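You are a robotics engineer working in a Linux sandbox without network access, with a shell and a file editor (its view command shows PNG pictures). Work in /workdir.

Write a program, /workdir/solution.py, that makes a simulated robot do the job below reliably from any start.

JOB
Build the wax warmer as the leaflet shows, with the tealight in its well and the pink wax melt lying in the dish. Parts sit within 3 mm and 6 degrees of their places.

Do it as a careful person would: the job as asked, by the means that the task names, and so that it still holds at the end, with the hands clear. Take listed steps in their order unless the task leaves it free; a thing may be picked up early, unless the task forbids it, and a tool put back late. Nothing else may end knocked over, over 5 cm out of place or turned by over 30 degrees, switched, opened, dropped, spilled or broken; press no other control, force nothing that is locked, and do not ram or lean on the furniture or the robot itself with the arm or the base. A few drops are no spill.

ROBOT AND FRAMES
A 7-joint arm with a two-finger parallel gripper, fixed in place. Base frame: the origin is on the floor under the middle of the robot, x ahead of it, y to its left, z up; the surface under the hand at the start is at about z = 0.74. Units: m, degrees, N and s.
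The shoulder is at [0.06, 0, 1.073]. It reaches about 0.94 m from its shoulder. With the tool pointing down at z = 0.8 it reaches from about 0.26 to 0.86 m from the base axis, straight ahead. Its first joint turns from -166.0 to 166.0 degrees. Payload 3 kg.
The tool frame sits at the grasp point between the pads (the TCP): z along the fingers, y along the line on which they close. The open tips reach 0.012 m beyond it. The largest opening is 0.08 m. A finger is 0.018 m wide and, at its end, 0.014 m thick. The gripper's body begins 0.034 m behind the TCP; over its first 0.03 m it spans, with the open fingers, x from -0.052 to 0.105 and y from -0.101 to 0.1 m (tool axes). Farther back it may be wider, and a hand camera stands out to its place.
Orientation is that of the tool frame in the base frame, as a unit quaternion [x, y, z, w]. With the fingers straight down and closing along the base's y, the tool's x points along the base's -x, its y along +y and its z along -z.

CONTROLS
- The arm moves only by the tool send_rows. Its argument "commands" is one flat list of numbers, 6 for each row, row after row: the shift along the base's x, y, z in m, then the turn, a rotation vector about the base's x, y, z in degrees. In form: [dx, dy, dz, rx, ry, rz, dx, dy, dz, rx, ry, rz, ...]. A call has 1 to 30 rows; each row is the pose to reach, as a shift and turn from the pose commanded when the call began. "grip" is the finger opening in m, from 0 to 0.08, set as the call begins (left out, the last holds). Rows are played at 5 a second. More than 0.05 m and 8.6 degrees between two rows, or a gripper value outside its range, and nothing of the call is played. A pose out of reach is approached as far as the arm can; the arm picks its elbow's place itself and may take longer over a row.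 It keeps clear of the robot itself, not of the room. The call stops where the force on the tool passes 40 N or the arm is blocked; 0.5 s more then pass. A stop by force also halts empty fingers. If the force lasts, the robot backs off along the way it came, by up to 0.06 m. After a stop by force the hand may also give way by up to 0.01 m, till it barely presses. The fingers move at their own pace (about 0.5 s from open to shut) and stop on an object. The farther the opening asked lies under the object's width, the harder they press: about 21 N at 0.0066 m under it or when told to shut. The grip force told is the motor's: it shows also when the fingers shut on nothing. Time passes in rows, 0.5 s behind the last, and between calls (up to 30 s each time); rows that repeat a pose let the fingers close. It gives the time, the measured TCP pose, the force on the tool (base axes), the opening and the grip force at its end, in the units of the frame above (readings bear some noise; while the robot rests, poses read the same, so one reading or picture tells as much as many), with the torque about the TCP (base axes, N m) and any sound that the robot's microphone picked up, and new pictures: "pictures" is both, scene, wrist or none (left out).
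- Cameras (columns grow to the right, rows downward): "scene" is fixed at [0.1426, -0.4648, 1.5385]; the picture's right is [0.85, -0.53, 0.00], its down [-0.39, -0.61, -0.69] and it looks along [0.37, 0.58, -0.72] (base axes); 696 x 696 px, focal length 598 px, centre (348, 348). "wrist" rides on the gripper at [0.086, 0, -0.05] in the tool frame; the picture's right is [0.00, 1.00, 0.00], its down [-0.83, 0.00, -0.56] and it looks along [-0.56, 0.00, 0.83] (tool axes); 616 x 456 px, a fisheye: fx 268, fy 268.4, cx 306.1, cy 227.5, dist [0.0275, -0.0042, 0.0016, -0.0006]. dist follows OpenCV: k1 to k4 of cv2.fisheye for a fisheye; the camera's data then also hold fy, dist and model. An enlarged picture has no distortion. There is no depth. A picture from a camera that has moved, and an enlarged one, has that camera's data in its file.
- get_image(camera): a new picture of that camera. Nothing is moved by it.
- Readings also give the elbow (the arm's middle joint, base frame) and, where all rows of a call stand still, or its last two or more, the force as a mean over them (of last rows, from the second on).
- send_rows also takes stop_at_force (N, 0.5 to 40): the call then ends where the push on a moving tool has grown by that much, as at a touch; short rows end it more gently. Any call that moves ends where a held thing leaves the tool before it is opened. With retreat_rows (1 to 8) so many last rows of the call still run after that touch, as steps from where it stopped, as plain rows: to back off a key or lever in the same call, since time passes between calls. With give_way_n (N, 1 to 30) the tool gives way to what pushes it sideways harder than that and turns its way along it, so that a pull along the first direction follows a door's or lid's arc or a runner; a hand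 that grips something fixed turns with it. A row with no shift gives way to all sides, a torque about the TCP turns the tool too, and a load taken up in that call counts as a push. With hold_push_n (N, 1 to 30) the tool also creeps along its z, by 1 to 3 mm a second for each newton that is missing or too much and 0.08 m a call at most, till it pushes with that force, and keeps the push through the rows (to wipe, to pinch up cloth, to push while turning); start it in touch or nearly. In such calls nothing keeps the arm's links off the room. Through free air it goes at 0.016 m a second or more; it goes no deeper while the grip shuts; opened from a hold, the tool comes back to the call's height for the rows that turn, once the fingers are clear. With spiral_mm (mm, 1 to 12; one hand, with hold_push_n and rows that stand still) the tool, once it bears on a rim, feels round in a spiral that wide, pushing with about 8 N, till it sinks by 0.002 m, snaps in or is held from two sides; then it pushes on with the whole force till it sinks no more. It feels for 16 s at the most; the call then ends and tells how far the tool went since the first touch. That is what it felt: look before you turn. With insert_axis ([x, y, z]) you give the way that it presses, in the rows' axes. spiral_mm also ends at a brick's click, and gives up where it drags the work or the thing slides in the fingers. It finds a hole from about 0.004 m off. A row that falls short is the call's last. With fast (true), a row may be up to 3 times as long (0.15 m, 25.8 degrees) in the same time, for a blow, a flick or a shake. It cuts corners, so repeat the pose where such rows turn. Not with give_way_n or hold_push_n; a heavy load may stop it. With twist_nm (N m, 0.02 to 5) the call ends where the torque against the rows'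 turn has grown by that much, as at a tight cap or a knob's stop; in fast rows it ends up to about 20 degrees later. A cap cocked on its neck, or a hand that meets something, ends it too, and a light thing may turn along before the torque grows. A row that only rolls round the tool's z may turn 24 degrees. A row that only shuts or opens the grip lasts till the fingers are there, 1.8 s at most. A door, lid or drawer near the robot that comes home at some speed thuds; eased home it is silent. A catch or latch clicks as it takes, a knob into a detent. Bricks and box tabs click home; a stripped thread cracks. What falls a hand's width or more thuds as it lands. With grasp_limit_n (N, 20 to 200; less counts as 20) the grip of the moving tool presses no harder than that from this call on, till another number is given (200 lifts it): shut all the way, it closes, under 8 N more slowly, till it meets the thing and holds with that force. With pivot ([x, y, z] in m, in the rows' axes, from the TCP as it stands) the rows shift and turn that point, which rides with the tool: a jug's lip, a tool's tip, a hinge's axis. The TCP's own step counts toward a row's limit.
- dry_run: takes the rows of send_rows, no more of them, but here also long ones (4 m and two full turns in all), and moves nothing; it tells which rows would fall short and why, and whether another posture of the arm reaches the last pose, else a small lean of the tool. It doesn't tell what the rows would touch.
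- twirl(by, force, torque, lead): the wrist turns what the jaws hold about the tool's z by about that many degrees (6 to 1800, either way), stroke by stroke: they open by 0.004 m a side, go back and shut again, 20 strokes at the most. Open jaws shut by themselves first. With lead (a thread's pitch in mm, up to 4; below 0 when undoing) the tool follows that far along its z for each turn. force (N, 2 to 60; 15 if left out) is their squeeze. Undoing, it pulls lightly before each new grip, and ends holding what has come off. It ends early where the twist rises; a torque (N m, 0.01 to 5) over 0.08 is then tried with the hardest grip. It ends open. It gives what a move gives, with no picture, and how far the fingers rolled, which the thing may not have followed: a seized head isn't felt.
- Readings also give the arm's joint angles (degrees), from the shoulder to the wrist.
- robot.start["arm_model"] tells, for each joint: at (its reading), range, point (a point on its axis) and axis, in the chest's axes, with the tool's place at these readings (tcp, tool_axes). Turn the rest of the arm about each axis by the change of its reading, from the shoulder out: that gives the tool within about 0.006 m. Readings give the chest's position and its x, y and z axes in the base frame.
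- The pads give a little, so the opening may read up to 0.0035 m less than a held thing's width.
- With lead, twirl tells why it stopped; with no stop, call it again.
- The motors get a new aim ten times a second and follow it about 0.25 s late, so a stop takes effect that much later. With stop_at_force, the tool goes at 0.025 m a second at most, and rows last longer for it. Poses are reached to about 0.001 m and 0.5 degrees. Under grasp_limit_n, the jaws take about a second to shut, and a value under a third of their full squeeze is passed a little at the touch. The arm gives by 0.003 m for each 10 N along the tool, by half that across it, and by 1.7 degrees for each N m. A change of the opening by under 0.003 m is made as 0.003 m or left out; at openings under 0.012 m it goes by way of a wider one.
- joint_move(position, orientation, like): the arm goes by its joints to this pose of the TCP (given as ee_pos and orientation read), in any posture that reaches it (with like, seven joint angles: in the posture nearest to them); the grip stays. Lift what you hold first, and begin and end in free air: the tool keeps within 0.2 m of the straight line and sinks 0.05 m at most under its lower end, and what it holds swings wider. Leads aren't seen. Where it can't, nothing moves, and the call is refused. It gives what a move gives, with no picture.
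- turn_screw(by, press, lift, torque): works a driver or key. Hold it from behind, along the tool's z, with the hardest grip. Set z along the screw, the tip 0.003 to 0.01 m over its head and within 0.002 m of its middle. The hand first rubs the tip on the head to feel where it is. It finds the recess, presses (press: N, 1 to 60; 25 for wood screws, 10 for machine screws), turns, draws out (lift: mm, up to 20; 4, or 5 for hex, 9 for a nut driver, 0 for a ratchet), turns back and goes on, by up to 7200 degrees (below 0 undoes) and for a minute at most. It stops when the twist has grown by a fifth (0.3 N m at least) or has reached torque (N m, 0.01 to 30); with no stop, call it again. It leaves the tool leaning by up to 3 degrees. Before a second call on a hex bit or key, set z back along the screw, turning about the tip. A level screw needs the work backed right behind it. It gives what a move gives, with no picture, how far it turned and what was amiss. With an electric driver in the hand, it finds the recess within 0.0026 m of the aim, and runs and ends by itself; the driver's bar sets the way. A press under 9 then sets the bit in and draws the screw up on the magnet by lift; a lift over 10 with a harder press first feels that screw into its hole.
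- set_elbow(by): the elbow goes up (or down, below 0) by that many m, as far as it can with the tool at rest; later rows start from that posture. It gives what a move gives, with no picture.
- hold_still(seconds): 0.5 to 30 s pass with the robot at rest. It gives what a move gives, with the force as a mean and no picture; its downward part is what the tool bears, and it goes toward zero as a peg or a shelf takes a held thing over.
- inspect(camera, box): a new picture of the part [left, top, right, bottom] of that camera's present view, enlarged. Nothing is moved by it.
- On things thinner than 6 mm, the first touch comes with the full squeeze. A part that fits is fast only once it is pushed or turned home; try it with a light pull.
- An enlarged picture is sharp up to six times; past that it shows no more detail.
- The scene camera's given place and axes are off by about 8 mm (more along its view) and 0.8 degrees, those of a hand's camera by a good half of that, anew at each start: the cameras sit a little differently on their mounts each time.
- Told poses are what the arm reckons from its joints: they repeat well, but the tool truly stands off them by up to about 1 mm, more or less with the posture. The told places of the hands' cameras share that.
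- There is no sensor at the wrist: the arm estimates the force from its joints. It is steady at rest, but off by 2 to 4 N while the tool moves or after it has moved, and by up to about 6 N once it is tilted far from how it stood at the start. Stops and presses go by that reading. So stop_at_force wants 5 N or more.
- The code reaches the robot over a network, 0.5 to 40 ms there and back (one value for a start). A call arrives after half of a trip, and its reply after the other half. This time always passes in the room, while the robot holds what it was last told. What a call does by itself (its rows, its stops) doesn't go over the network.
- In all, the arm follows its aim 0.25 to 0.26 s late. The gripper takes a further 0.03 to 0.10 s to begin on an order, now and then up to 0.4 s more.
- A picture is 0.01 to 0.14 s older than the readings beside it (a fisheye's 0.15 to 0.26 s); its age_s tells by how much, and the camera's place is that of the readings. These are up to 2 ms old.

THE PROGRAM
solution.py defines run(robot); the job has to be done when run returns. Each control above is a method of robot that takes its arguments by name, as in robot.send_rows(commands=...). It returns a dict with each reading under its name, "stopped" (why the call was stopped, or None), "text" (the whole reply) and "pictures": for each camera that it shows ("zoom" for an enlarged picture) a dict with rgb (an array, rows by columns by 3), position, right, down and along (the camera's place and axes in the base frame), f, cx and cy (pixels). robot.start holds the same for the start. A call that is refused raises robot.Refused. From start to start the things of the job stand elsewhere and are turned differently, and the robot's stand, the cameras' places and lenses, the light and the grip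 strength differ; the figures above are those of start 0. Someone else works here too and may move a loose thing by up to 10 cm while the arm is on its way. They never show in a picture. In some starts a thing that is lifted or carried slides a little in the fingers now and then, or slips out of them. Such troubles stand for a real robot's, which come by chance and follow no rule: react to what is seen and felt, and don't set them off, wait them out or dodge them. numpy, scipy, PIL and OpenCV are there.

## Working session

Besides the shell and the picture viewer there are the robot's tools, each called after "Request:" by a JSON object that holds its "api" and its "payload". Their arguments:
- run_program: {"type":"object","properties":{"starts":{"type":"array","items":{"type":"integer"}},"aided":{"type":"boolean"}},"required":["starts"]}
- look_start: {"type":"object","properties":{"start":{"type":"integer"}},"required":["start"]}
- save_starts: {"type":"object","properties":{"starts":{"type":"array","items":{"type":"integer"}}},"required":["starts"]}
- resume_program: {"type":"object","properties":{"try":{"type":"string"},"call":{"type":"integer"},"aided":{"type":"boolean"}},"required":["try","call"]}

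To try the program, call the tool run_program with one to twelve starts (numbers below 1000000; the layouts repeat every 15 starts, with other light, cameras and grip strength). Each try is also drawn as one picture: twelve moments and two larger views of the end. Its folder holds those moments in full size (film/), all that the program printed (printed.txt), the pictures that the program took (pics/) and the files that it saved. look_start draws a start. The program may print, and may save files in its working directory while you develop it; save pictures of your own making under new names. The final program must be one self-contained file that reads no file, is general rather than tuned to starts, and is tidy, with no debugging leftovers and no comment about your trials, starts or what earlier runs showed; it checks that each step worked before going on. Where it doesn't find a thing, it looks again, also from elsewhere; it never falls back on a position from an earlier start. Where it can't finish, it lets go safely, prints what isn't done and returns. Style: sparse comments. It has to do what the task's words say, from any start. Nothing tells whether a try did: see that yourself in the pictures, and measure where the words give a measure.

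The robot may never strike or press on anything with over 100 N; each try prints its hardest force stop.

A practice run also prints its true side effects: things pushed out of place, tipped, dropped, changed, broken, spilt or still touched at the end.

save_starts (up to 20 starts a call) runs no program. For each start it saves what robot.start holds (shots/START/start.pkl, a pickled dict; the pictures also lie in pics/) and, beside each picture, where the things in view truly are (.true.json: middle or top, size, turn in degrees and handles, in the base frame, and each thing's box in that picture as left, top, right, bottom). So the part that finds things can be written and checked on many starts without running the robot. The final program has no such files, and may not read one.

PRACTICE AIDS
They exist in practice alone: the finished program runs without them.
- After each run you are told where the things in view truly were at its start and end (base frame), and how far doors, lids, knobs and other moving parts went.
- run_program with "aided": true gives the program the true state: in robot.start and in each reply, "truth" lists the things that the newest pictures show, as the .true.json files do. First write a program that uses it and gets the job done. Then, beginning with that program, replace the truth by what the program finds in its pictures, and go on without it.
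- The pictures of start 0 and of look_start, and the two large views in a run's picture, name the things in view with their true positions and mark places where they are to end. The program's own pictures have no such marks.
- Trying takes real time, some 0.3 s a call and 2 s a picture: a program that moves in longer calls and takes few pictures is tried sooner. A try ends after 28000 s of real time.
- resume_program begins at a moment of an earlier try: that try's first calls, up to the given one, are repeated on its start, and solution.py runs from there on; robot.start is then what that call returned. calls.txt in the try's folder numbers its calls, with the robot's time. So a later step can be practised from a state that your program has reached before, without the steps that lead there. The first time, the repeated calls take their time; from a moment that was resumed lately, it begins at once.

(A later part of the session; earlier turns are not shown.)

```bash
cd /workdir && cat src/c_search.py src/d_arm.py
```

```text
class Plan:
    """A view laid out on a level plane, in which shapes are looked for."""

    def __init__(self, view, z, centre, half, cell=0.002):
        self.view, self.cell = view, cell
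        steps = np.arange(-half, half + cell / 2, cell)
        self.points = np.stack(np.broadcast_arrays(centre[0] + steps[None], centre[1] + steps[:, None], z), -1)
        self.pixels = view.project(self.points)
        rays = self.points - view.eye
        distance = norm(rays, axis=2)
        sharp = distance ** 2 / np.maximum(-rays[..., 2], 1e-3) / view.focal[0] < 0.007
        self.free = ((view.read(view.free, self.pixels, True) > 0) & sharp).astype(np.float32)

    def layer(self, name):
        return self.view.read(self.view.map(name), self.pixels)

    def shape(self, size, inside):
        n = int(np.ceil(size / self.cell))
        y, x = np.mgrid[-n:n + 1, -n:n + 1] * self.cell
        kernel = inside(x, y).astype(np.float32)
        return kernel / kernel.sum()

    def band(self, inner, outer, towards=None):
        def inside(x, y):
            sector = True if towards is None else abs(wrap(np.degrees(np.arctan2(y, x)) - towards)) <= 45
            return (np.hypot(x, y) >= inner) & (np.hypot(x, y) <= outer) & sector
        return self.shape(outer, inside)

    def bar(self, yaw, length, width, margin=0.0):
        """A rectangle, or with a margin a frame of that width around it."""
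        def inside(x, y):
            c, s, _ = heading(yaw)
            beyond = np.maximum(abs(x * c + y * s) - length / 2, abs(y * c - x * s) - width / 2)
            return (beyond > 0) & (beyond <= margin) if margin else beyond <= 0
        return self.shape(np.hypot(length, width) / 2 + 1.5 * margin, inside)

    def mean(self, layer, kernel, needed=0.55):
        seen = cv2.filter2D(self.free, -1, kernel, borderType=cv2.BORDER_CONSTANT)
        total = cv2.filter2D(layer * self.free, -1, kernel, borderType=cv2.BORDER_CONSTANT)
        return np.where(seen > needed, total / np.maximum(seen, needed), np.nan)

    def stands_out(self, name, inner, outer):
        layer = self.layer(name)
        return self.mean(layer, inner) - self.mean(layer, outer, 0.3)

    def peaks(self, score, floor, count=3, apart=0.04):
        score = np.nan_to_num(score, nan=-1.0)
        for _ in range(count):
            at = np.unravel_index(score.argmax(), score.shape)
            if score[at] < floor:
                return
            near = norm(self.points - self.points[at], axis=2) < apart
            middle = self.points[near & (score > 0.95 * score[at])].mean(0)
            yield float(score[at]), middle, at
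            score = np.where(near, -1.0, score)


def melt_score(plan):
    return plan.stands_out('pink', plan.band(0, 0.013), plan.band(0.028, 0.038))


def dish_score(plan):
    return plan.stands_out('teal', plan.band(0, 0.036), plan.band(0.056, 0.068))


def ring_score(plan):
    black = plan.layer('black')
    return (plan.mean(black, plan.band(0.035, 0.054)) - plan.mean(black, plan.band(0, 0.024), 0.2)
            - plan.mean(black, plan.band(0.064, 0.076), 0.3))


def tealight_score(plan):
    waxy = plan.layer('light') + 2 * np.clip(plan.layer('yellowness'), -0.03, 0.1)
    inside = plan.band(0, 0.016)
    top = plan.mean(waxy, inside, 0.8)
    sides = np.sort([np.nan_to_num(top - plan.mean(waxy, plan.band(0.02, 0.026, a), 0.4))
                     for a in range(0, 360, 60)], axis=0)
    even = 1 - ramp(np.sqrt(np.maximum(plan.mean(waxy ** 2, inside, 0.8) - top ** 2, 0)), 0.06, 0.16)
    tint = plan.stands_out('yellowness', inside, plan.band(0.021, 0.03))
    lighter = plan.stands_out('light', inside, plan.band(0.07, 0.085))
    return (np.tanh(sides[:3].mean(0) / 0.2) * even * ramp(tint, 0.005, 0.035) * ramp(lighter, -0.1, 0.03)
            * plan.mean(plan.layer('plain'), inside)
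            * (1 - ramp(plan.mean(plan.layer('black'), plan.band(0.03, 0.05), 0.2), 0.3, 0.55)))


def foot_score(plan):
    light = plan.layer('light')
    top = plan.band(0.024, 0.058)
    level = plan.mean(light, top)
    sides = np.sort([np.nan_to_num(plan.mean(light, plan.band(0.074, 0.088, a), 0.3) - level, nan=0.1)
                     for a in range(0, 360, 60)], axis=0)
    return (np.tanh(sides[1:4].mean(0) / 0.2) * (1 - ramp(sides[3], 0.55, 0.8))
            * ramp(plan.mean(plan.layer('plain'), top), 0.4, 0.8)
            * (1 - ramp(plan.mean(plan.layer('black'), plan.band(0, 0.075)), 0.15, 0.3))
            * ramp(plan.mean(plan.layer('plain'), plan.band(0.074, 0.088), 0.3), 0.3, 0.7))


# Score, height of the plane above the part's underside, least score.
SEARCHES = {
    'melt': (melt_score, MELT_H / 2, 0.45),
    'dish': (dish_score, 0.018, 0.45),
    'ring': (ring_score, RING_H / 2, 0.45),
    'tealight': (tealight_score, TEALIGHT_H, 0.3),
    'foot': (foot_score, FOOT_H * 0.7, 0.35),
}


def search(view, name, centre, radius, z=TABLE):
    """Places where a part may stand, the likeliest first, as (score, pose)."""
    if name == 'holder':
        return search_holder(view, centre, radius)
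    if kind(name) == 'post':
        return search_post(view, centre, radius)
    scorer, height, floor = SEARCHES[name]
    plan = Plan(view, z + height, centre, radius + 0.09, 0.002 if radius < 0.3 or name == 'tealight' else 0.003)
    score = np.where(norm(plan.points[..., :2] - centre[:2], axis=2) <= radius, scorer(plan), np.nan)
    return [(s, upright([p[0], p[1], z])) for s, p, _ in plan.peaks(score, floor)]


def search_holder(view, centre, radius):
    length, width, height = HOLDER_SIZE
    plan = Plan(view, TABLE + 0.6 * height, centre, radius + 0.09, 0.003 if radius < 0.3 else 0.004)
    yaws = np.arange(0, 180, 7.5)
    scores = np.nan_to_num([plan.stands_out('wood', plan.bar(a, length, width), plan.bar(
        a, length + 0.016, width + 0.016, 0.014)) for a in yaws], nan=-1.0)
    return [(s, upright([p[0], p[1], TABLE], yaws[scores[:, at[0], at[1]].argmax()]))
            for s, p, at in plan.peaks(scores.max(0), 0.55, apart=0.1)]


def search_post(view, centre, radius):
    """Patches of brass that may be a post, each as a pose that lies on the table."""
    brass = cv2.morphologyEx(((view.map('brass') > 0.4) * view.free).astype(np.uint8), cv2.MORPH_CLOSE, np.ones((3, 3)))
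    _, _, stats, middles = cv2.connectedComponentsWithStats(brass)
    found = []
    for area, pixel in zip(stats[1:, cv2.CC_STAT_AREA], middles[1:]):
        ray = view.ray(pixel)
        if area > 12 and ray[2] < -0.2:
            p = view.eye + ray * (TABLE + POST_R - view.eye[2]) / ray[2]
            share = area * view.pixel_size(p) ** 2 / (2 * POST_R * POST_H)
            if 0.12 < share < 5 and norm((p - centre)[:2]) < radius:
                found.append((min(share, 1.0), pose(p) @ turn('y', 90) @ shift(z=-POST_H / 2)))
    return sorted(found, key=lambda f: -f[0])[:3]


def post_directions(views, middle):
    """The two poses, end for end, of a post whose axis runs through brass in all the views."""
    def score(x):
        axis = heading(x[3]) * np.cos(np.radians(x[4])) + UP * np.sin(np.radians(x[4]))
        line = middle + x[:3] / 1000 + np.linspace(-0.054, 0.054, 37)[:, None] * axis
        weights = np.where(abs(np.linspace(-0.054, 0.054, 37)) < POST_H / 2, 1.0, -0.7)
        total = 0.0
        for view, soft in zip(views, softened):
            pixels = view.project(line)
            total += weights @ np.where(view.read(view.free, pixels, True) > 0, view.read(soft, pixels) - 0.3, 0)
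        return total, axis
    softened = [cv2.GaussianBlur(view.map('brass'), (0, 0), 0.003 / view.pixel_size(middle)) for view in views]
    start = max((np.array([0, 0, 0, a, e]) for a in range(0, 360, 8) for e in (0, 15, 30, 50, 70, 88)), key=lambda x: score(x)[0])
    simplex = np.vstack([start, start + np.diag([5.0] * 5)])
    best = minimize(lambda x: -score(x)[0], start, method='Nelder-Mead', options={'initial_simplex': simplex}).x
    axis = score(best)[1]
    return [pose(middle + best[:3] / 1000) @ pointing(way * axis) @ shift(z=-POST_H / 2) for way in (1, -1)]


def crossing(views, points):
    """Where the lines of sight from the views through these points meet, and by how much they miss."""
    rays = [unit(p - view.eye) for view, p in zip(views, points)]
    across = [np.eye(3) - np.outer(ray, ray) for ray in rays]
    p = np.linalg.lstsq(sum(across), sum(A @ view.eye for A, view in zip(across, views)), rcond=None)[0]
    return p, max(norm(A @ (p - view.eye)) for A, view in zip(across, views))


def standing_posts(plan, height):
    """How much it looks as if a post rose from each place of the plan."""
    rays = plan.points - plan.view.eye
    side, ahead = unit(np.cross(rays, UP)), unit(rays * [1, 1, 0])

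    def brass(offset):
        value, seen = plan.view.sample('brass', plan.points + offset)
        return np.where(seen, value, 0.3)
    shaft = np.mean([brass(UP * z + side * s) for z in np.linspace(0, height - 0.012, 5) for s in (-0.003, 0.003)], 0)
    beyond = np.mean([brass(-ahead * 0.01), brass(UP * height + ahead * 0.007)], 0)
    return (0.9 * shaft - 0.45 * beyond).astype(np.float32)


def find_foot_holes(view, foot, posts=False):
    """The foot's pose by its three holes, dark or with posts in them, with how plainly they show."""
    plan = Plan(view, foot[2, 3] + FOOT_H, place_of(foot), 0.11, 0.001)
    dark = -plan.stands_out('light', plan.band(0, 0.005), plan.band(0.008, 0.012))
    dark = np.clip(np.nan_to_num(dark, nan=0.15), 0, 0.9).astype(np.float32)
    if posts:
        dark = np.maximum(dark, standing_posts(plan, POST_H - HOLE_DEPTH))
    middle, reach, best = len(dark) // 2, 48, (0.0, foot)
    for yaw in np.arange(0, 120, 2.0):
        cells = middle + np.round(heading(yaw + np.arange(3) * 120.0) * HOLE_CIRCLE / plan.cell).astype(int)
        each = [dark[y - reach:y + reach + 1, x - reach:x + reach + 1] for x, y, _ in cells]
        score = (np.min(each, 0) + np.mean(each, 0)) / 2
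        row, col = np.unravel_index(score.argmax(), score.shape)
        if score[row, col] > best[0]:
            p = plan.points[middle - reach + row, middle - reach + col]
            best = float(score[row, col]), upright(p - UP * FOOT_H, yaw)
    return best


def find_ring_holes(view, ring, yaws):
    """The ring turned about its axis to where the rims of its holes show best."""
    out = circle(1.0, 0, 24)
    centres = heading(yaws[:, None] + np.arange(3) * 120.0).reshape(len(yaws), 3, 1, 3) * HOLE_CIRCLE + UP * RING_H

    def shade(radius):
        return view.sample('shade', apply(ring, (centres + out * radius).reshape(len(yaws), -1, 3)))
    (inside, seen), (outside, also_seen) = shade(RING_HOLE_R - 0.0009), shade(RING_HOLE_R + 0.0009)
    plain = shade(RING_HOLE_R + 0.0027)[0]
    step = np.minimum(norm(inside - outside, axis=2), 0.25) - np.minimum(norm(outside - plain, axis=2), 0.25)
    return ring @ turn('z', yaws[np.argmax((step * (seen & also_seen)).sum(1))])


def find_rest(view, ring):
    """The pose of the two wooden rails that show around and inside the ring, or None."""
    plan = Plan(view, TABLE + REST_H - 0.003, place_of(ring), 0.09)
    rays = plan.points - view.eye
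    level = plan.points + rays * (ring[2, 3] + RING_H / 2 - plan.points[..., 2:]) / rays[..., 2:]
    radius = norm((level - place_of(ring))[..., :2], axis=2)
    wood = ((plan.layer('wood') - 0.3) * plan.free * ((radius < RING_BORE) | (radius > RING_R))).astype(np.float32)
    near = norm((plan.points - place_of(ring))[..., :2], axis=2) < 0.02
    best = 0.04, None
    for yaw in np.arange(0, 180, 3.0):
        c, s, _ = heading(yaw)
        rails = plan.shape(0.072, lambda x, y: (abs(x * c + y * s) < REST_L / 2)
                           & (abs(abs(y * c - x * s) - RAIL_OFFSET) < RAIL_W / 2))
        score = cv2.filter2D(wood, -1, rails) * near
        if score.max() > best[0]:
            best = score.max(), upright(np.r_[plan.points.reshape(-1, 3)[score.argmax(), :2], TABLE], yaw)
    return best[1]


LEAFLET_PINK = leaflet_points([-0.014, 0.052, -0.05, 0.153], [0.127, 0.106, 0.097, 0.066])
LEAFLET_TEAL = leaflet_points([-0.116, -0.152, 0.031, 0.073, 0.133, 0.173, 0.153, 0.153],
                              [0.127, 0.091, 0.109, 0.107, 0.066, 0.066, 0.046, 0.086])


def find_leaflet(view):
    """The leaflet's pose by the pink and teal spots of its print, with a score."""
    soft = {name: cv2.GaussianBlur(view.map(name) * view.free, (0, 0), 1.2) for name in ('pink', 'teal')}

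    def score(x):
        T = upright([x[0], x[1], TABLE], x[2])
        if (view.eye - place_of(T)) @ T[:3, 1] > 0.2:
            return 0.0
        return sum(view.read(soft[name], view.project(apply(T, spots))).mean()
                   for name, spots in (('pink', LEAFLET_PINK), ('teal', LEAFLET_TEAL))) / 2
    _, _, stats, blobs = cv2.connectedComponentsWithStats((soft['pink'] > 0.4).astype(np.uint8))
    trials = []
    for blob in blobs[1:][np.argsort(-stats[1:, cv2.CC_STAT_AREA])[:8]]:
        ray = view.ray(blob)
        for spot in LEAFLET_PINK if ray[2] < -0.05 else []:
            at = view.eye + ray * (TABLE + spot[2] - view.eye[2]) / ray[2]
            for yaw in azimuth(at) - 90 + np.arange(-75, 76, 3.0):
                trials.append(np.r_[(at - apply(turn('z', yaw), spot))[:2], yaw])
    if not trials:
        return 0.0, None
    start = max(trials, key=score)
    simplex = np.vstack([start, start + np.diag([0.004, 0.004, 2.0])])
    best = minimize(lambda x: -score(x), start, method='Nelder-Mead', options={'initial_simplex': simplex})
    return -best.fun, upright([best.x[0], best.x[1], TABLE], best.x[2])


def leaflet_face(leaflet):
    u, s = np.meshgrid(np.linspace(-LEAFLET_W / 2, LEAFLET_W / 2, 9), [0.005, LEAFLET_L / 2, LEAFLET_L])
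    face = apply(leaflet, leaflet_points(u, s))
    return [face[:, i:i + 2].reshape(-1, 3) for i in range(8)]


def scan(view, model, guess, frame, ranges, count=3):
    """The poses on a grid of shifts and turns in the frame that best suit the model's edges."""
    grid = np.stack(np.meshgrid(*ranges), -1).reshape(-1, 6)
    moves = np.tile(np.eye(4), (len(grid), 1, 1))
    moves[:, :3, 3], moves[:, :3, :3] = grid[:, :3], Rotation.from_rotvec(grid[:, 3:], degrees=True).as_matrix()
    poses = frame @ moves @ inv(frame) @ guess
    score = np.zeros(len(poses))
    for points, _, out, name in model(apply(inv(guess), view.eye)):
        if view.map(name).ndim == 2 and len(points):
            every = slice(None, None, 1 + len(points) // 70)
            (inner, seen), (outer, also_seen) = (
                view.sample(name, (points + d * out)[every] @ poses[:, :3, :3].swapaxes(1, 2) + poses[:, None, :3, 3])
                for d in (-0.0015, 0.0015))
            score += (np.tanh((inner - outer) / 0.15) * (seen & also_seen)).mean(1)
    return poses[np.argsort(-score)[:count]]


class Trouble(Exception):
    """A step did not work; it may be tried again."""


class Dropped(Trouble):
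    """The load left the fingers."""


class Blocked(Trouble):
    """The arm was stopped on its way."""


class Missed(Trouble):
    """Taking or setting down did not work in this pose of the tool."""

    def __init__(self, message, tool):
        super().__init__(message)
        self.tool = tool


DOWN = pose(R=np.diag([-1.0, 1.0, -1.0]))


def tilted(tilt):
    """The tool pointing down; a positive tilt lowers the camera's side."""
    return turn('y', -tilt) @ DOWN


def tip_depth(tilt):
    return FINGER_TIP * np.cos(np.radians(tilt)) + 0.009 * abs(np.sin(np.radians(tilt)))


def spun(angles):
    return np.array([turn('z', a) for a in angles])


def turn_size(A, B):
    return np.degrees(np.arccos(np.clip((np.sum(A[..., :3, :3] * B[..., :3, :3], (-2, -1)) - 1) / 2, -1, 1)))


class Arm:
    def __init__(self, robot):
        self.robot = robot
        self.note(robot.start)
        self.aim = self.tool
        self.least_width = None
        model = robot.start['arm_model']
        points, axes = np.array(model['point']), np.array(model['axis'])
        self.shoulder = np.array(robot.start['chest position']) + points[0]
        self.upper, self.fore = norm(points[3] - points[0]), norm(points[4] - points[3])
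        self.crook = np.arccos(unit(points[4] - points[3]) @ unit(axes[4]))
        to_tool = np.array(model['tcp']) - points[4]
        self.drop = to_tool @ model['tool_axes'][2]
        self.offset = np.sqrt(to_tool @ to_tool - self.drop ** 2)
        self.roll_range = model['range'][6]

    def note(self, reading):
        self.reading = reading
        self.tool = pose(reading['ee_pos'], Rotation.from_quat(reading['orientation']).as_matrix())
        self.opening = reading['grip_width']

    @property
    def roll(self):
        return float(self.posture(self.aim)[3])

    def posture(self, tools):
        """With the elbow up: how stretched the arm is, and about the angles of its last three joints."""
        z = tools[..., :3, 2]
        knuckle = place_of(tools) - z * self.drop
        outward = unit((knuckle - self.shoulder) * [1, 1, 0])
        forearm = outward
        for _ in range(5):
            back = -unit(forearm - z * np.sum(forearm * z, -1, keepdims=True))
            span = knuckle + back * self.offset - self.shoulder
            length = norm(span, axis=-1, keepdims=True)
            along = span / length
            below = unit(along * along[..., 2:] - UP)
            cosine = (length ** 2 + self.fore ** 2 - self.upper ** 2) / (2 * length * self.fore)
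            angle = np.arccos(np.clip(cosine, -1, 1)) + self.crook
            forearm = along * np.cos(angle) + below * np.sin(angle)
        bend = unit(z - forearm * np.sum(forearm * z, -1, keepdims=True))
        swivel = np.degrees(np.arccos(np.clip(np.sum(bend * (below * np.cos(angle) - along * np.sin(angle)), -1), -1, 1)))
        flex = np.degrees(np.arccos(np.clip(np.sum(forearm * z, -1), -1, 1)))
        x = tools[..., :3, 0]
        roll = np.degrees(np.arctan2(np.sum(np.cross(back, x) * z, -1), np.sum(back * x, -1)))
        middle = np.mean(self.roll_range)
        return length[..., 0] / (self.upper + self.fore), swivel, flex, middle + wrap(roll - middle)

    def strain(self, tools):
        """How awkward these poses are for the arm; infinite where it cannot take them."""
        stretch, swivel, flex, roll = self.posture(tools)
        spare = np.minimum(roll - self.roll_range[0], self.roll_range[1] - roll)
        cost = (6 * ramp(stretch, 0.955, 0.993) ** 2 + 3 * (1 - ramp(spare, 8, 35)) + abs(roll) / 200
                + 3 * (1 - ramp(flex, 5, 18)) + 3 * ramp(swivel, 50, 130))
        return np.where((stretch < 0.993) & (stretch > 0.4) & (spare > 8) & (swivel < 130), cost, np.inf)

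    def line(self, start, goal):
        """Closely spaced poses to the goal, turning the way that the last joint allows."""
        swings = [rotation_between(-UP, T[:3, 2]) for T in (start, goal)]
        yaws = [azimuth(-s.inv().apply(T[:3, 0])) for s, T in zip(swings, (start, goal))]
        rolls = self.posture(np.array([start, goal]))[3]
        swept = wrap(azimuth(place_of(goal) - self.shoulder) - azimuth(place_of(start) - self.shoulder))
        expected = swept - (rolls[1] - rolls[0])
        spin = wrap(yaws[1] - yaws[0])
        if abs(spin) > 25:
            spin = expected + wrap(spin - expected)
        a, b = (s.as_rotvec() for s in swings)
        n = int(np.ceil(max(gap(start, goal) / 0.01, (abs(spin) + np.degrees(norm(b - a))) / 4, 1)))
        t = np.arange(1, n + 1)[:, None] / n
        poses = np.tile(np.eye(4), (n, 1, 1))
        poses[:, :3, 3] = place_of(start) + t * (place_of(goal) - place_of(start))
        poses[:, :3, :3] = (Rotation.from_rotvec(a + t * (b - a))
                            * Rotation.from_euler('z', yaws[0] + t * spin, degrees=True)).as_matrix() @ DOWN[:3, :3]
        return poses

    def send(self, poses, **options):
        """Plays these poses as rows; tells whether the call ran to its end."""
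        start, poses = self.aim, np.asarray(poses)
        turns = Rotation.from_matrix(poses[:, :3, :3] @ start[:3, :3].T).as_rotvec(degrees=True)
        rows = np.c_[place_of(poses) - place_of(start), turns]
        self.note(self.robot.send_rows(commands=[round(float(v), 6) for v in rows.ravel()], **options))
        stopped = self.reading['stopped']
        self.aim = poses[-1]
        way = place_of(self.aim) - place_of(start)
        if stopped and "row's line" in stopped and turn_size(start, self.aim) < 1:
            along = unit(way) * ((place_of(self.tool) - place_of(start)) @ unit(way))
            self.aim = pose(place_of(start) + along, start[:3, :3])
        elif stopped or 'hold_push_n' in options or gap(self.tool, self.aim) > 0.004:
            self.aim = self.tool
        if self.least_width is not None and self.opening < self.least_width:
            self.least_width = None
            raise Dropped('it slipped out of the fingers')
        return not stopped

    def follow(self, path, speed=0.2, **options):
        """Goes along closely spaced poses, starting and ending gently."""
        path = np.concatenate([self.aim[None], path])
        moves = norm(np.diff(place_of(path), axis=0), axis=1) / (speed / 5)
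        turns = turn_size(path[1:], path[:-1]) / min(8.0, 50 * speed)
        done = np.r_[0, np.cumsum(np.maximum(np.maximum(moves, turns), 1e-6))]
        n = int(np.ceil(done[-1])) + (2 if done[-1] > 1.5 else 0)
        pace = np.minimum(1, np.minimum(np.arange(1, n + 1), np.arange(n, 0, -1)) / 2.0)
        rows = []
        for mark in np.cumsum(pace) / pace.sum() * done[-1]:
            i = min(np.searchsorted(done, mark), len(done) - 1)
            part = (mark - done[i - 1]) / (done[i] - done[i - 1])
            step = inv(path[i - 1]) @ path[i]
            turned = Rotation.from_matrix(step[:3, :3]).as_rotvec(degrees=True)
            rows.append(path[i - 1] @ nudge(np.r_[place_of(step), turned] * part))
        if 'stop_at_force' not in options:
            rows += rows[-1:] * 2
        while rows:
            swept = np.cumsum(turn_size(np.array(rows), np.array([self.aim] + rows[:-1])))
            count = min(30, max(1, int(np.searchsorted(swept, 120))))
            if not self.send(rows[:count], **options):
                return False
            rows = rows[count:]
        return True

    def move(self, goal, speed=0.1, **options):
        if not self.follow(self.line(self.aim, goal), speed, **options):
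            raise Blocked(self.reading['stopped'])

    def feel(self, goal, force=7.0):
        """Goes slowly towards the goal, up to a touch; tells how far short it ended."""
        self.follow(self.line(self.aim, goal), 0.05, stop_at_force=force)
        way = place_of(goal) - place_of(self.aim)
        return float(norm(way))

    def rise(self, height, speed=0.1):
        self.move(shift(z=height) @ self.aim, speed)

    def rest(self, rows=2, **options):
        self.send([self.aim] * rows, **options)

    def open(self, opening):
        self.least_width = None
        self.rest(2, grip=float(np.clip(opening, 0, 0.08)))

    def shut(self):
        self.rest(4, grip=0.0)


HAND = np.vstack([
    box((-0.03, 0.03), (-0.101, 0.101), (-0.05, -0.036), 0.01),
    box((-0.032, 0.032), (-0.104, 0.104), (-0.125, -0.06), 0.03),
    box((-0.052, -0.035), (-0.03, 0.03), (-0.1, -0.045), 0.015),
    apply(shift(0.0935, 0, -0.0605) @ turn('y', -34), box((-0.016, 0.016), (-0.016, 0.016), (-0.014, 0.014), 0.011)),
    np.linspace([0.08, 0, -0.075], [0.045, 0, -0.11], 4),
    solid([(0.05, -0.13), (0.06, -0.17), (0.09, -0.2), (0.09, -0.27)], 12),
])


class World:
    """Where things stand, and how much room they leave the hand."""

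    def __init__(self):
        self.poses, self.parents = {}, {}
        self.leaflet = None
        self.held = None

    def put(self, name, T):
        if name in self.poses:
            change = T @ inv(self.poses[name])
            for child in [c for c, parent in self.parents.items() if parent == name]:
                self.poses[child] = change @ self.poses[child]
        self.poses[name] = T

    def attach(self, name, T, parent):
        self.poses[name], self.parents[name] = T, parent

    def forget(self, name):
        self.poses.pop(name, None)
        self.parents.pop(name, None)

    def columns(self):
        """Upright cylinders that enclose the things: name, x, y, radius, top."""
        for name, T in self.poses.items():
            if name == 'rest':
                yield name, T[0, 3], T[1, 3], 0.07, TABLE + REST_H
            elif name == 'holder':
                for p in apply(T, np.linspace([-0.054, 0, 0], [0.054, 0, 0], 5)):
                    yield name, p[0], p[1], 0.028, TABLE + HOLDER_SIZE[2]
            elif kind(name) == 'post' and lean_of(T) > 8:
                for p in apply(T, np.linspace(0.005, POST_H - 0.005, 8)[:, None] * UP):
                    yield name, p[0], p[1], POST_R + 0.001, p[2] + POST_R
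            else:
                body = body_of(name, T)
                middle = body.mean(0)
                yield name, middle[0], middle[1], norm((body - middle)[:, :2], axis=1).max(), body[:, 2].max()

    def tallest(self, start, goal):
        """The highest top near the way between two poses."""
        way = np.linspace(start[:2, 3], goal[:2, 3], 20)
        return max([top for _, x, y, radius, top in self.columns() if norm(way - [x, y], axis=1).min() < radius + 0.15],
                   default=TABLE + FOOT_H)

    def hang(self, tool, opening):
        """How far the hand and its load reach below the grasp point."""
        load = [body_of(*self.held)] if self.held else []
        return -float((np.vstack([HAND] + finger_blocks(opening) + load) @ tool[2, :3]).min())

    def room(self, tools, opening, touching=(), load=True):
        """Least distance from the hand to anything; fingers and load may meet the things named in touching."""
        near = finger_blocks(opening, 0.009)
        if self.held and load:
            near.append(body_of(*self.held))
        local = np.vstack([HAND] + near).astype(np.float32)
        tools = np.asarray(tools, np.float32)
        points = local @ tools[:, :3, :3].swapaxes(1, 2) + tools[:, None, :3, 3]

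        def checked(name):
            return points[:, :len(HAND)] if name in touching else points
        room = checked('table')[..., 2].min(1) - TABLE
        low, high = points.min((0, 1)), points.max((0, 1))
        for name, x, y, radius, top in self.columns():
            if max(low[0] - x, x - high[0], low[1] - y, y - high[1]) - radius < 0.05 and low[2] - top < 0.05:
                p = checked(name)
                beside = np.hypot(p[..., 0] - x, p[..., 1] - y) - radius
                room = np.minimum(room, np.maximum(beside, p[..., 2] - top).min(1))
        if self.leaflet is not None:
            p = apply(inv(self.leaflet).astype(np.float32), points)
            c, s, _ = heading(LEAFLET_LEAN)
            outside = np.max([p[..., 2] * c - p[..., 1] * s, abs(p[..., 0]) - LEAFLET_W / 2,
                              p[..., 1] - LEAFLET_DEPTH, p[..., 2] - LEAFLET_L * s], 0)
            room = np.minimum(room, outside.min(1) - 0.004)
        return np.minimum(room, 0.05)
```

```bash
cd /workdir && cat src/e_eyes.py src/f_job.py
```

```text
class Eyes:
    """The cameras, with the correction of the hand camera's mount."""

    def __init__(self, robot, arm):
        self.robot, self.arm = robot, arm
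        self.lens = View(robot.start['pictures']['wrist'])
        self.told_mount = inv(arm.tool) @ self.lens.told
        self.mount = np.eye(4)
        self.offset = np.zeros(3)
        self.margin = 0.004
        self.table_colour = None

    def view(self, picture):
        view = View(picture, self.table_colour)
        view.tool = self.arm.tool
        self.correct(view)
        return view.without_hand(view.tool, self.arm.opening, self.margin)

    def correct(self, view):
        view.T = pose(-self.offset) @ view.told @ self.mount

    def wide(self):
        return self.view(self.robot.get_image(camera='wrist')['pictures']['wrist'])

    def scene(self):
        return View(self.robot.get_image(camera='scene')['pictures']['scene'])

    def close_up(self, points, margin=0.008):
        camera = self.arm.tool @ self.told_mount @ self.mount
        pixels = self.lens.project(points, camera)
        border = margin * self.lens.focal[0] / norm(np.mean(points, 0) - place_of(camera))
        middle = (pixels.min(0) + pixels.max(0)) / 2
        half = np.maximum(np.ptp(pixels, axis=0) / 2 + border, 55)
        low, high = np.maximum(middle - half, 0), np.minimum(middle + half, self.lens.size)
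        corner = np.maximum(abs(low - self.lens.centre), abs(high - self.lens.centre))
        if np.any(high - low < 50) or norm(corner) > 0.95 * self.lens.focal[0]:
            return self.wide()
        reply = self.robot.inspect(camera='wrist', box=[int(v) for v in np.r_[low, high]])
        return self.view(reply['pictures']['zoom'])

    def calibrate(self, fits):
        """Finds the mount under which several views of the foot agree; gives the foot's pose."""
        tools = np.array([fit.view.tool for fit in fits])
        terms = np.vstack([np.c_[T[:3, :3], np.eye(3, 2)] for T in tools])
        levers = np.array([place_of(fit.view.told) for fit in fits]) - place_of(tools)
        self.offset[:2] = np.linalg.lstsq(terms, levers.ravel(), rcond=None)[0][3:]
        foot = upright(np.r_[fits[-1].T[:2, 3], TABLE], yaw_of(fits[-1].T))
        spread = np.r_[[0.004] * 3, [0.6] * 3, 0.02, 0.02, 0.0005, 5.0, np.tile([0.0004] * 3 + [0.08] * 3, len(fits))]

        def unpack(u):
            x = u * spread
            return nudge(x[:6]), foot @ upright(x[6:9], x[9]), x[10:].reshape(-1, 6)

        def errors(u):
            mount, T, slack = unpack(u)
            out = [u]
            for fit, s in zip(fits, slack):
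                same = T @ turn('z', 120 * round(wrap(yaw_of(fit.T) - yaw_of(T)) / 120))
                error = fit.misfit(same @ nudge(s), pose(-self.offset) @ fit.view.told @ mount)[fit.inliers]
                out.append(error / (0.4 * np.sqrt(len(error) / 30)))
            return np.concatenate(out)
        result = least_squares(errors, np.zeros(len(spread)))
        self.mount, foot, slack = unpack(result.x)
        self.margin = 0.0012
        return foot, float(abs(slack[:, :3]).max())



ORDER = ['tealight', 'post1', 'post2', 'post3', 'ring', 'dish', 'melt']

# edges, edge tolerance, opening to take it, opening to let go, widths when held, what carries it, how deep it goes in
Part = namedtuple('Part', 'edges tolerance opening release widths support depth')
PARTS = {
    'tealight': Part(tealight_edges, 0.0005, 0.06, 0.048, (0.032, 0.041), 'foot', WELL_DEPTH),
    'post': Part(post_edges, 0.0007, 0.034, 0.03, (0.008, 0.015), 'foot', HOLE_DEPTH),
    'ring': Part(ring_edges, 0.0005, 0.044, 0.038, (0.02, 0.031), 'foot', POST_H - POST_SHOULDER),
    'dish': Part(dish_edges, 0.0005, 0.024, 0.016, (0.002, 0.012), 'ring', DISH_SEAT),
    'melt': Part(melt_edges, 0.0015, 0.056, 0.037, (0.027, 0.037), 'dish', DISH_H - DISH_FLOOR),
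}
LEVEL = np.array([0.01, 0.01, 0.0002, 0.1, 0.1, 6.0])
HOVER = 0.08


class Mover:
    """Takes the hand about among the things."""

    def __init__(self, robot):
        self.arm = Arm(robot)
        self.world = World()

    def cost(self, tools, opening, touching=(), rise=0.0):
        cost = self.arm.strain(tools) + self.arm.strain(shift(z=rise) @ tools) / 2
        usable = np.isfinite(cost)
        if usable.any():
            room = self.world.room(tools[usable], opening, touching, load=False)
            cost[usable] += np.where(room > 0.001, 5 * (1 - ramp(room, 0.002, 0.03)) ** 2, np.inf)
        return cost

    def travel(self, goal):
        """Goes up, over and down, drawing back towards the robot where the way is tight."""
        arm, start = self.arm, self.arm.aim
        hang = max(self.world.hang(T, arm.opening) for T in (start, goal))
        floor = max(self.world.tallest(start, goal) + 0.02 + hang, min(start[2, 3], goal[2, 3]))
        ends = self.world.room(np.array([at_height(T, max(floor, T[2, 3])) for T in (start, goal)]), arm.opening)
        wanted = min(0.018, ends.min() - 0.002)

        def drawn_back(T, by):
            out = (place_of(T) - arm.shoulder) * [1, 1, 0]
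            return pose(-unit(out) * np.clip(norm(out) - 0.34, 0, by)) @ T
        best = -np.inf, None
        for up, first, last in sorted(itertools.product((0, 0.05, 0.12), (0, 0.06, 0.15), (0, 0.06, 0.15)), key=sum):
            a, b = (at_height(T, max(floor + up, T[2, 3])) for T in (start, goal))
            stops = [start, a, drawn_back(a, first), drawn_back(b, last), b, goal]
            legs = [arm.line(*pair) for pair in zip(stops, stops[1:])]
            path = np.concatenate(legs)
            room = self.world.room(np.concatenate(legs[1:4]), arm.opening).min()
            room -= 0.002 * np.sum(np.isinf(arm.strain(path)))
            best = max(best, (room, path), key=lambda option: option[0])
            if room >= wanted:
                break
        if best[0] < min(wanted, 0.0):
            raise Trouble('there is no clear way')
        if not arm.follow(best[1], 0.15 if self.world.held else 0.22):
            raise Blocked(arm.reading['stopped'])

    def look_at(self, point, distance=0.11, roll=None):
        """Holds the hand over a point, with its last joint near the given angle or near where it is."""
        arm = self.arm
        tilts = np.repeat([0, -12, 12, -25, 25], 24)
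        tools = np.concatenate([pose(point) @ spun(np.arange(0, 360, 15)) @ tilted(t) @ shift(z=-distance)
                                for t in tilts[::24]])
        rolls = arm.posture(tools)[3]
        cost = self.cost(tools, arm.opening) + abs(tilts) / 20
        cost += abs(rolls - arm.roll) / 90 if roll is None else abs(rolls - roll) / 10
        if np.isinf(cost.min()):
            raise Trouble('there is no place to look from')
        self.travel(tools[cost.argmin()])


class Finder(Mover):
    """Keeps track of where the things are."""

    def __init__(self, robot):
        super().__init__(robot)
        self.eyes = Eyes(robot, self.arm)
        self.done = []
        self.holes = {}
        self.grip = None
        scene = View(robot.start['pictures']['scene'])
        self.middle = scene.eye + scene.T[:3, 2] * (TABLE - scene.eye[2]) / scene.T[2, 2]

    def survey(self, radius=0.45):
        """Views of the table from three places and from the fixed camera."""
        world, arm = self.world, self.arm
        scene = self.eyes.scene()
        if world.leaflet is None:
            score, leaflet = find_leaflet(scene)
            world.leaflet = leaflet if score > 0.5 else None
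        angles = azimuth(self.middle) + np.array([-28, 0, 28])
        views = []
        for angle in angles if azimuth(place_of(arm.aim)) < angles[1] else angles[::-1]:
            self.travel(upright(heading(angle) * radius + UP * 1.03, angle) @ DOWN)
            views.append(self.eyes.wide())
        self.eyes.table_colour = views[1].table_colour
        return views + [scene]

    def without_lookalikes(self, view, name):
        world = self.world
        bodies = [] if world.leaflet is None else leaflet_face(world.leaflet)
        if kind(name) == 'post':
            bodies += [body_of(n, T) for n, T in world.poses.items() if kind(n) == 'post' and n != name]
        if world.held:
            bodies.append(body_of(world.held[0], self.arm.tool @ world.held[1]))
        return view.without(bodies, 0.003 + 0.008 * view.pixel_size(self.middle) / 0.002)

    def sightings(self, views, name):
        """Places where the views show a thing, those that most of them agree on first."""
        z = TABLE + (REST_H if name == 'ring' else 0)
        found = [(score, T, view) for view in views
                 for score, T in search(self.without_lookalikes(view, name), name, self.middle, 0.62, z)
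                 if 0.25 < norm(T[:2, 3]) < 1.0]
        places = []
        while found:
            votes = [sum(s for s, other, _ in found if gap(T, other) < 0.04) for _, T, _ in found]
            agreed = [f for f, vote in zip(found, votes) if vote > max(votes) - 1e-6]
            places.append(min(agreed, key=lambda f: norm(place_of(f[1]) - f[2].eye))[1])
            found = [f for f in found if gap(f[1], places[-1]) > 0.04]
        return places

    def take_stock(self, views, names):
        score, leaflet = max(map(find_leaflet, views[:-1]), key=lambda s: s[0])
        if score > 0.6:
            self.world.leaflet = leaflet
        for name in names:
            for T in self.sightings(views, name)[:1]:
                self.note(name, T)

    def note(self, name, T):
        """Takes down a thing's pose, keeping count of which hole or slot is which."""
        world = self.world
        period = {'holder': 180, 'foot': 120, 'ring': 120}.get(name)
        if period and name in world.poses:
            T = T @ turn('z', period * round(wrap(yaw_of(world.poses[name]) - yaw_of(T)) / period))
        new = name not in world.poses
        world.put(name, T)
        if name == 'holder' and new:
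            for i, slot in enumerate(slot_places()):
                world.attach(f'post{i + 1}', T @ pose(slot), 'holder')

    def note_rest(self, view):
        poses = self.world.poses
        rest = find_rest(view, poses['ring'])
        if rest is not None and ('rest' not in poses or gap(rest, poses['rest']) > 0.008
                                 or abs(wrap(yaw_of(rest) - yaw_of(poses['rest']), 180)) > 8):
            poses['rest'] = rest

    def unblocked(self, view, name):
        """The view without the load and the taller things, which may hide part of this one."""
        world = self.world
        T = world.poses[name]
        hidden = [body_of(n, P) for n, P in world.poses.items()
                  if n != name and top_of(n, P) > middle_of(name, T)[2] + 0.004
                  and not (name == 'foot' and n in self.holes) and not (name == 'melt' and n == 'dish')
                  and not (name == 'tealight' and n == 'foot')]
        if world.held:
            hidden.append(body_of(world.held[0], self.arm.tool @ world.held[1]))
        return view.without(hidden, 0.002)

    def fit(self, name, view, guess, reach=0.005):
        if name == 'foot':
            return Fit(view, lambda eye: foot_edges(eye, not self.done, self.holes.values()), guess, LEVEL, reach)
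        if name == 'holder':
            return Fit(view, holder_edges, guess, LEVEL, reach, tolerance=0.001)
        part, frame = PARTS[kind(name)], pose(middle_of(name, guess))
        if name == 'ring':
            spread = LEVEL + [0, 0, 0.003, 1, 1, -5.99]
            rough = Fit(view, lambda eye: ring_edges(eye, holes=False), guess, spread, reach, frame)
            if name in self.done:
                return rough
            turned = find_ring_holes(view, rough.T, np.arange(-60, 60, 1.0))
            return Fit(view, ring_edges, turned, spread + [0, 0, 0, 0, 0, 6], 0.002)
        return Fit(view, part.edges, guess, LEVEL + [0, 0, 0.001 * (name == 'dish'), 0, 0, 0], reach, frame, part.tolerance)

    def measure(self, name):
        """Measures a thing from where the hand is, also if it has been moved; tells whether it was found."""
        last = self.world.poses[name]
        needed = {'holder': 0.82, 'tealight': 0.66, 'melt': 0.7}.get(name, 0.6)

        def close_look(guess):
            view = self.unblocked(self.eyes.close_up(body_of(name, guess), 0.011), name)
            fit = best_fit(lambda T: self.fit(name, view, T), guess)
            if fit.good(needed):
                self.note(name, fit.T)
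                if name == 'ring' and abs(fit.T[2, 3] - TABLE - REST_H) < 0.004:
                    self.note_rest(view)
            return fit.good(needed)
        if close_look(last):
            return True
        if lean_of(last) > 5 or kind(name) == 'post':
            return False
        wide = self.unblocked(self.eyes.wide(), name)
        for _, guess in search(wide, name, place_of(last), 0.14, last[2, 3]):
            if name == 'foot':
                guess = find_foot_holes(wide, guess, bool(self.holes))[1]
            if close_look(self.fit(name, wide, guess, 0.008).T):
                return True
        return False

    def examine(self, name, guess):
        """Measures a part from two sides, however it lies; tells whether it was found."""
        part, middle, views = PARTS[kind(name)], middle_of(name, guess), []
        for first in (True, False):
            roll = self.arm.roll
            self.look_at(middle, 0.14, None if first else roll - 110 * np.sign(roll - np.mean(self.arm.roll_range)))
            views.append(self.without_lookalikes(self.eyes.wide(), name))
        seen = [[middle_of(name, T) for _, T in search(view, name, middle, 0.12, guess[2, 3])] for view in views]
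        middles = [p for p, miss in (crossing(views, pair) for pair in itertools.product(*seen))
                   if miss < 0.012 and TABLE - 0.015 < p[2] < TABLE + 0.15]
        guesses = [guess]
        for p in middles:
            if kind(name) == 'post':
                guesses += post_directions(views, p)
            else:
                leans = [np.eye(4)] + [turn('z', a) @ turn('y', 20) for a in range(0, 360, 90)]
                guesses += [pose(p) @ lean @ shift(z=-half_height(name)) for lean in leans]
        model = (lambda eye: ring_edges(eye, holes=False)) if name == 'ring' else part.edges
        share, T = max((joint_fit(views, model, T, half_height(name), part.tolerance) for T in guesses), key=lambda f: f[0])
        if share < 0.55 or body_of(name, T)[:, 2].min() < TABLE - 0.004:
            return False
        self.world.forget(name)
        self.note(name, T)
        return True

    def find(self, name):
        """Goes and measures a thing, looking again from elsewhere if need be."""
        world = self.world
        places = [world.poses[name]] if name in world.poses else []
        for radius in (0.45, 0.53, 0.38, None):
            for T in places:
                if name in ('foot', 'holder') or name in self.done:
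                    before = world.poses.get(name, T)
                    self.note(name, at_height(T, before[2, 3]))
                    self.look_at(np.r_[T[:2, 3], top_of(name, before)], 0.13)
                    if self.measure(name):
                        return
                    self.note(name, before)
                elif self.examine(name, T):
                    return
            if radius:
                places = self.sightings(self.survey(radius), name)[:3]
        raise Trouble(f'the {kind(name)} was not found')

    def calibrate(self):
        """Measures the foot from all sides, which shows how the hand camera really sits."""
        spread = [0.01, 0.01, 0.005, 0.5, 0.5, 6]
        for radius in (0.45, 0.53, 0.38):
            views, fits = self.survey(radius), []
            self.take_stock(views, ['foot', 'holder'])
            if 'foot' not in self.world.poses:
                continue
            for roll in (70, -10, -90, -170):
                self.look_at(place_of(self.world.poses['foot']) + UP * FOOT_H, 0.11, roll)
                wide = self.unblocked(self.eyes.wide(), 'foot')
                last = fits[-1].T if fits else self.world.poses['foot']
                places = [last] + [T for _, T in search(wide, 'foot', place_of(last), 0.14, last[2, 3])]
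                fit = max((Fit(wide, foot_edges, find_foot_holes(wide, T)[1], spread, 0.006) for T in places),
                          key=lambda f: f.count)
                view = self.unblocked(self.eyes.close_up(body_of('foot', fit.T)), 'foot')
                fit = Fit(view, foot_edges, fit.T, spread)
                if fit.good(0.6, 60):
                    fits = [f for f in fits if gap(f.T, fit.T) < 0.02] + [fit]
                    self.note('foot', upright(np.r_[fit.T[:2, 3], TABLE], yaw_of(fit.T)))
            if len(fits) >= 3:
                far = [Fit(view, foot_edges, fits[-1].T, spread, 0.008) for view in views[:-1]]
                foot, slack = self.eyes.calibrate([f for f in far if f.good(0.6, 60)] + fits)
                self.note('foot', foot)
                if slack < 0.002:
                    for view in views[:-1]:
                        self.eyes.correct(view)
                    return views
        raise Trouble('the foot could not be measured')

    def measure_load(self):
        """Measures how the load lies in the fingers; it may have slid down or swung about the pads."""
        name, grip, view = self.world.held[0], self.grip, self.eyes.wide()
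        part, tool = PARTS[kind(name)], self.arm.tool
        frame = tool @ shift(z=0.004) @ turn('y', np.degrees(np.arctan2(-tool[2, 0], -tool[2, 2])))
        loose = name in ('ring', 'dish')
        spread = [0.002, 0.001, 0.003, 3, 5, 2] if loose else [0.0005, 0.0003, 0.003, 1, 3, 1]

        def fit(T):
            return Fit(view, part.edges, T, spread, 0.003, frame, part.tolerance)
        best = fit(tool @ grip)
        if best.evenness < (0.7 if loose else 0.9):
            rolls = np.arange(-24, 25, 4) if loose else [0]
            ranges = [[0], [0], np.arange(-0.004, 0.0241, 0.001 + 0.001 * loose), rolls, np.arange(-40, 41, 2 + 2 * loose), [0]]
            other = max(map(fit, scan(view, part.edges, tool @ grip, frame, ranges)), key=lambda f: f.evenness)
            if other.evenness > best.evenness + 0.1 and other.good(0.6):
                best, self.grip = other, inv(tool) @ other.T
        if best.good(0.5):
            slight = gap(best.T, tool @ self.grip) < 0.002 and turn_size(best.T, tool @ self.grip) < 3.5
            self.world.held = name, self.grip if slight and not loose else inv(tool) @ best.T
        return best.good(0.5)
```

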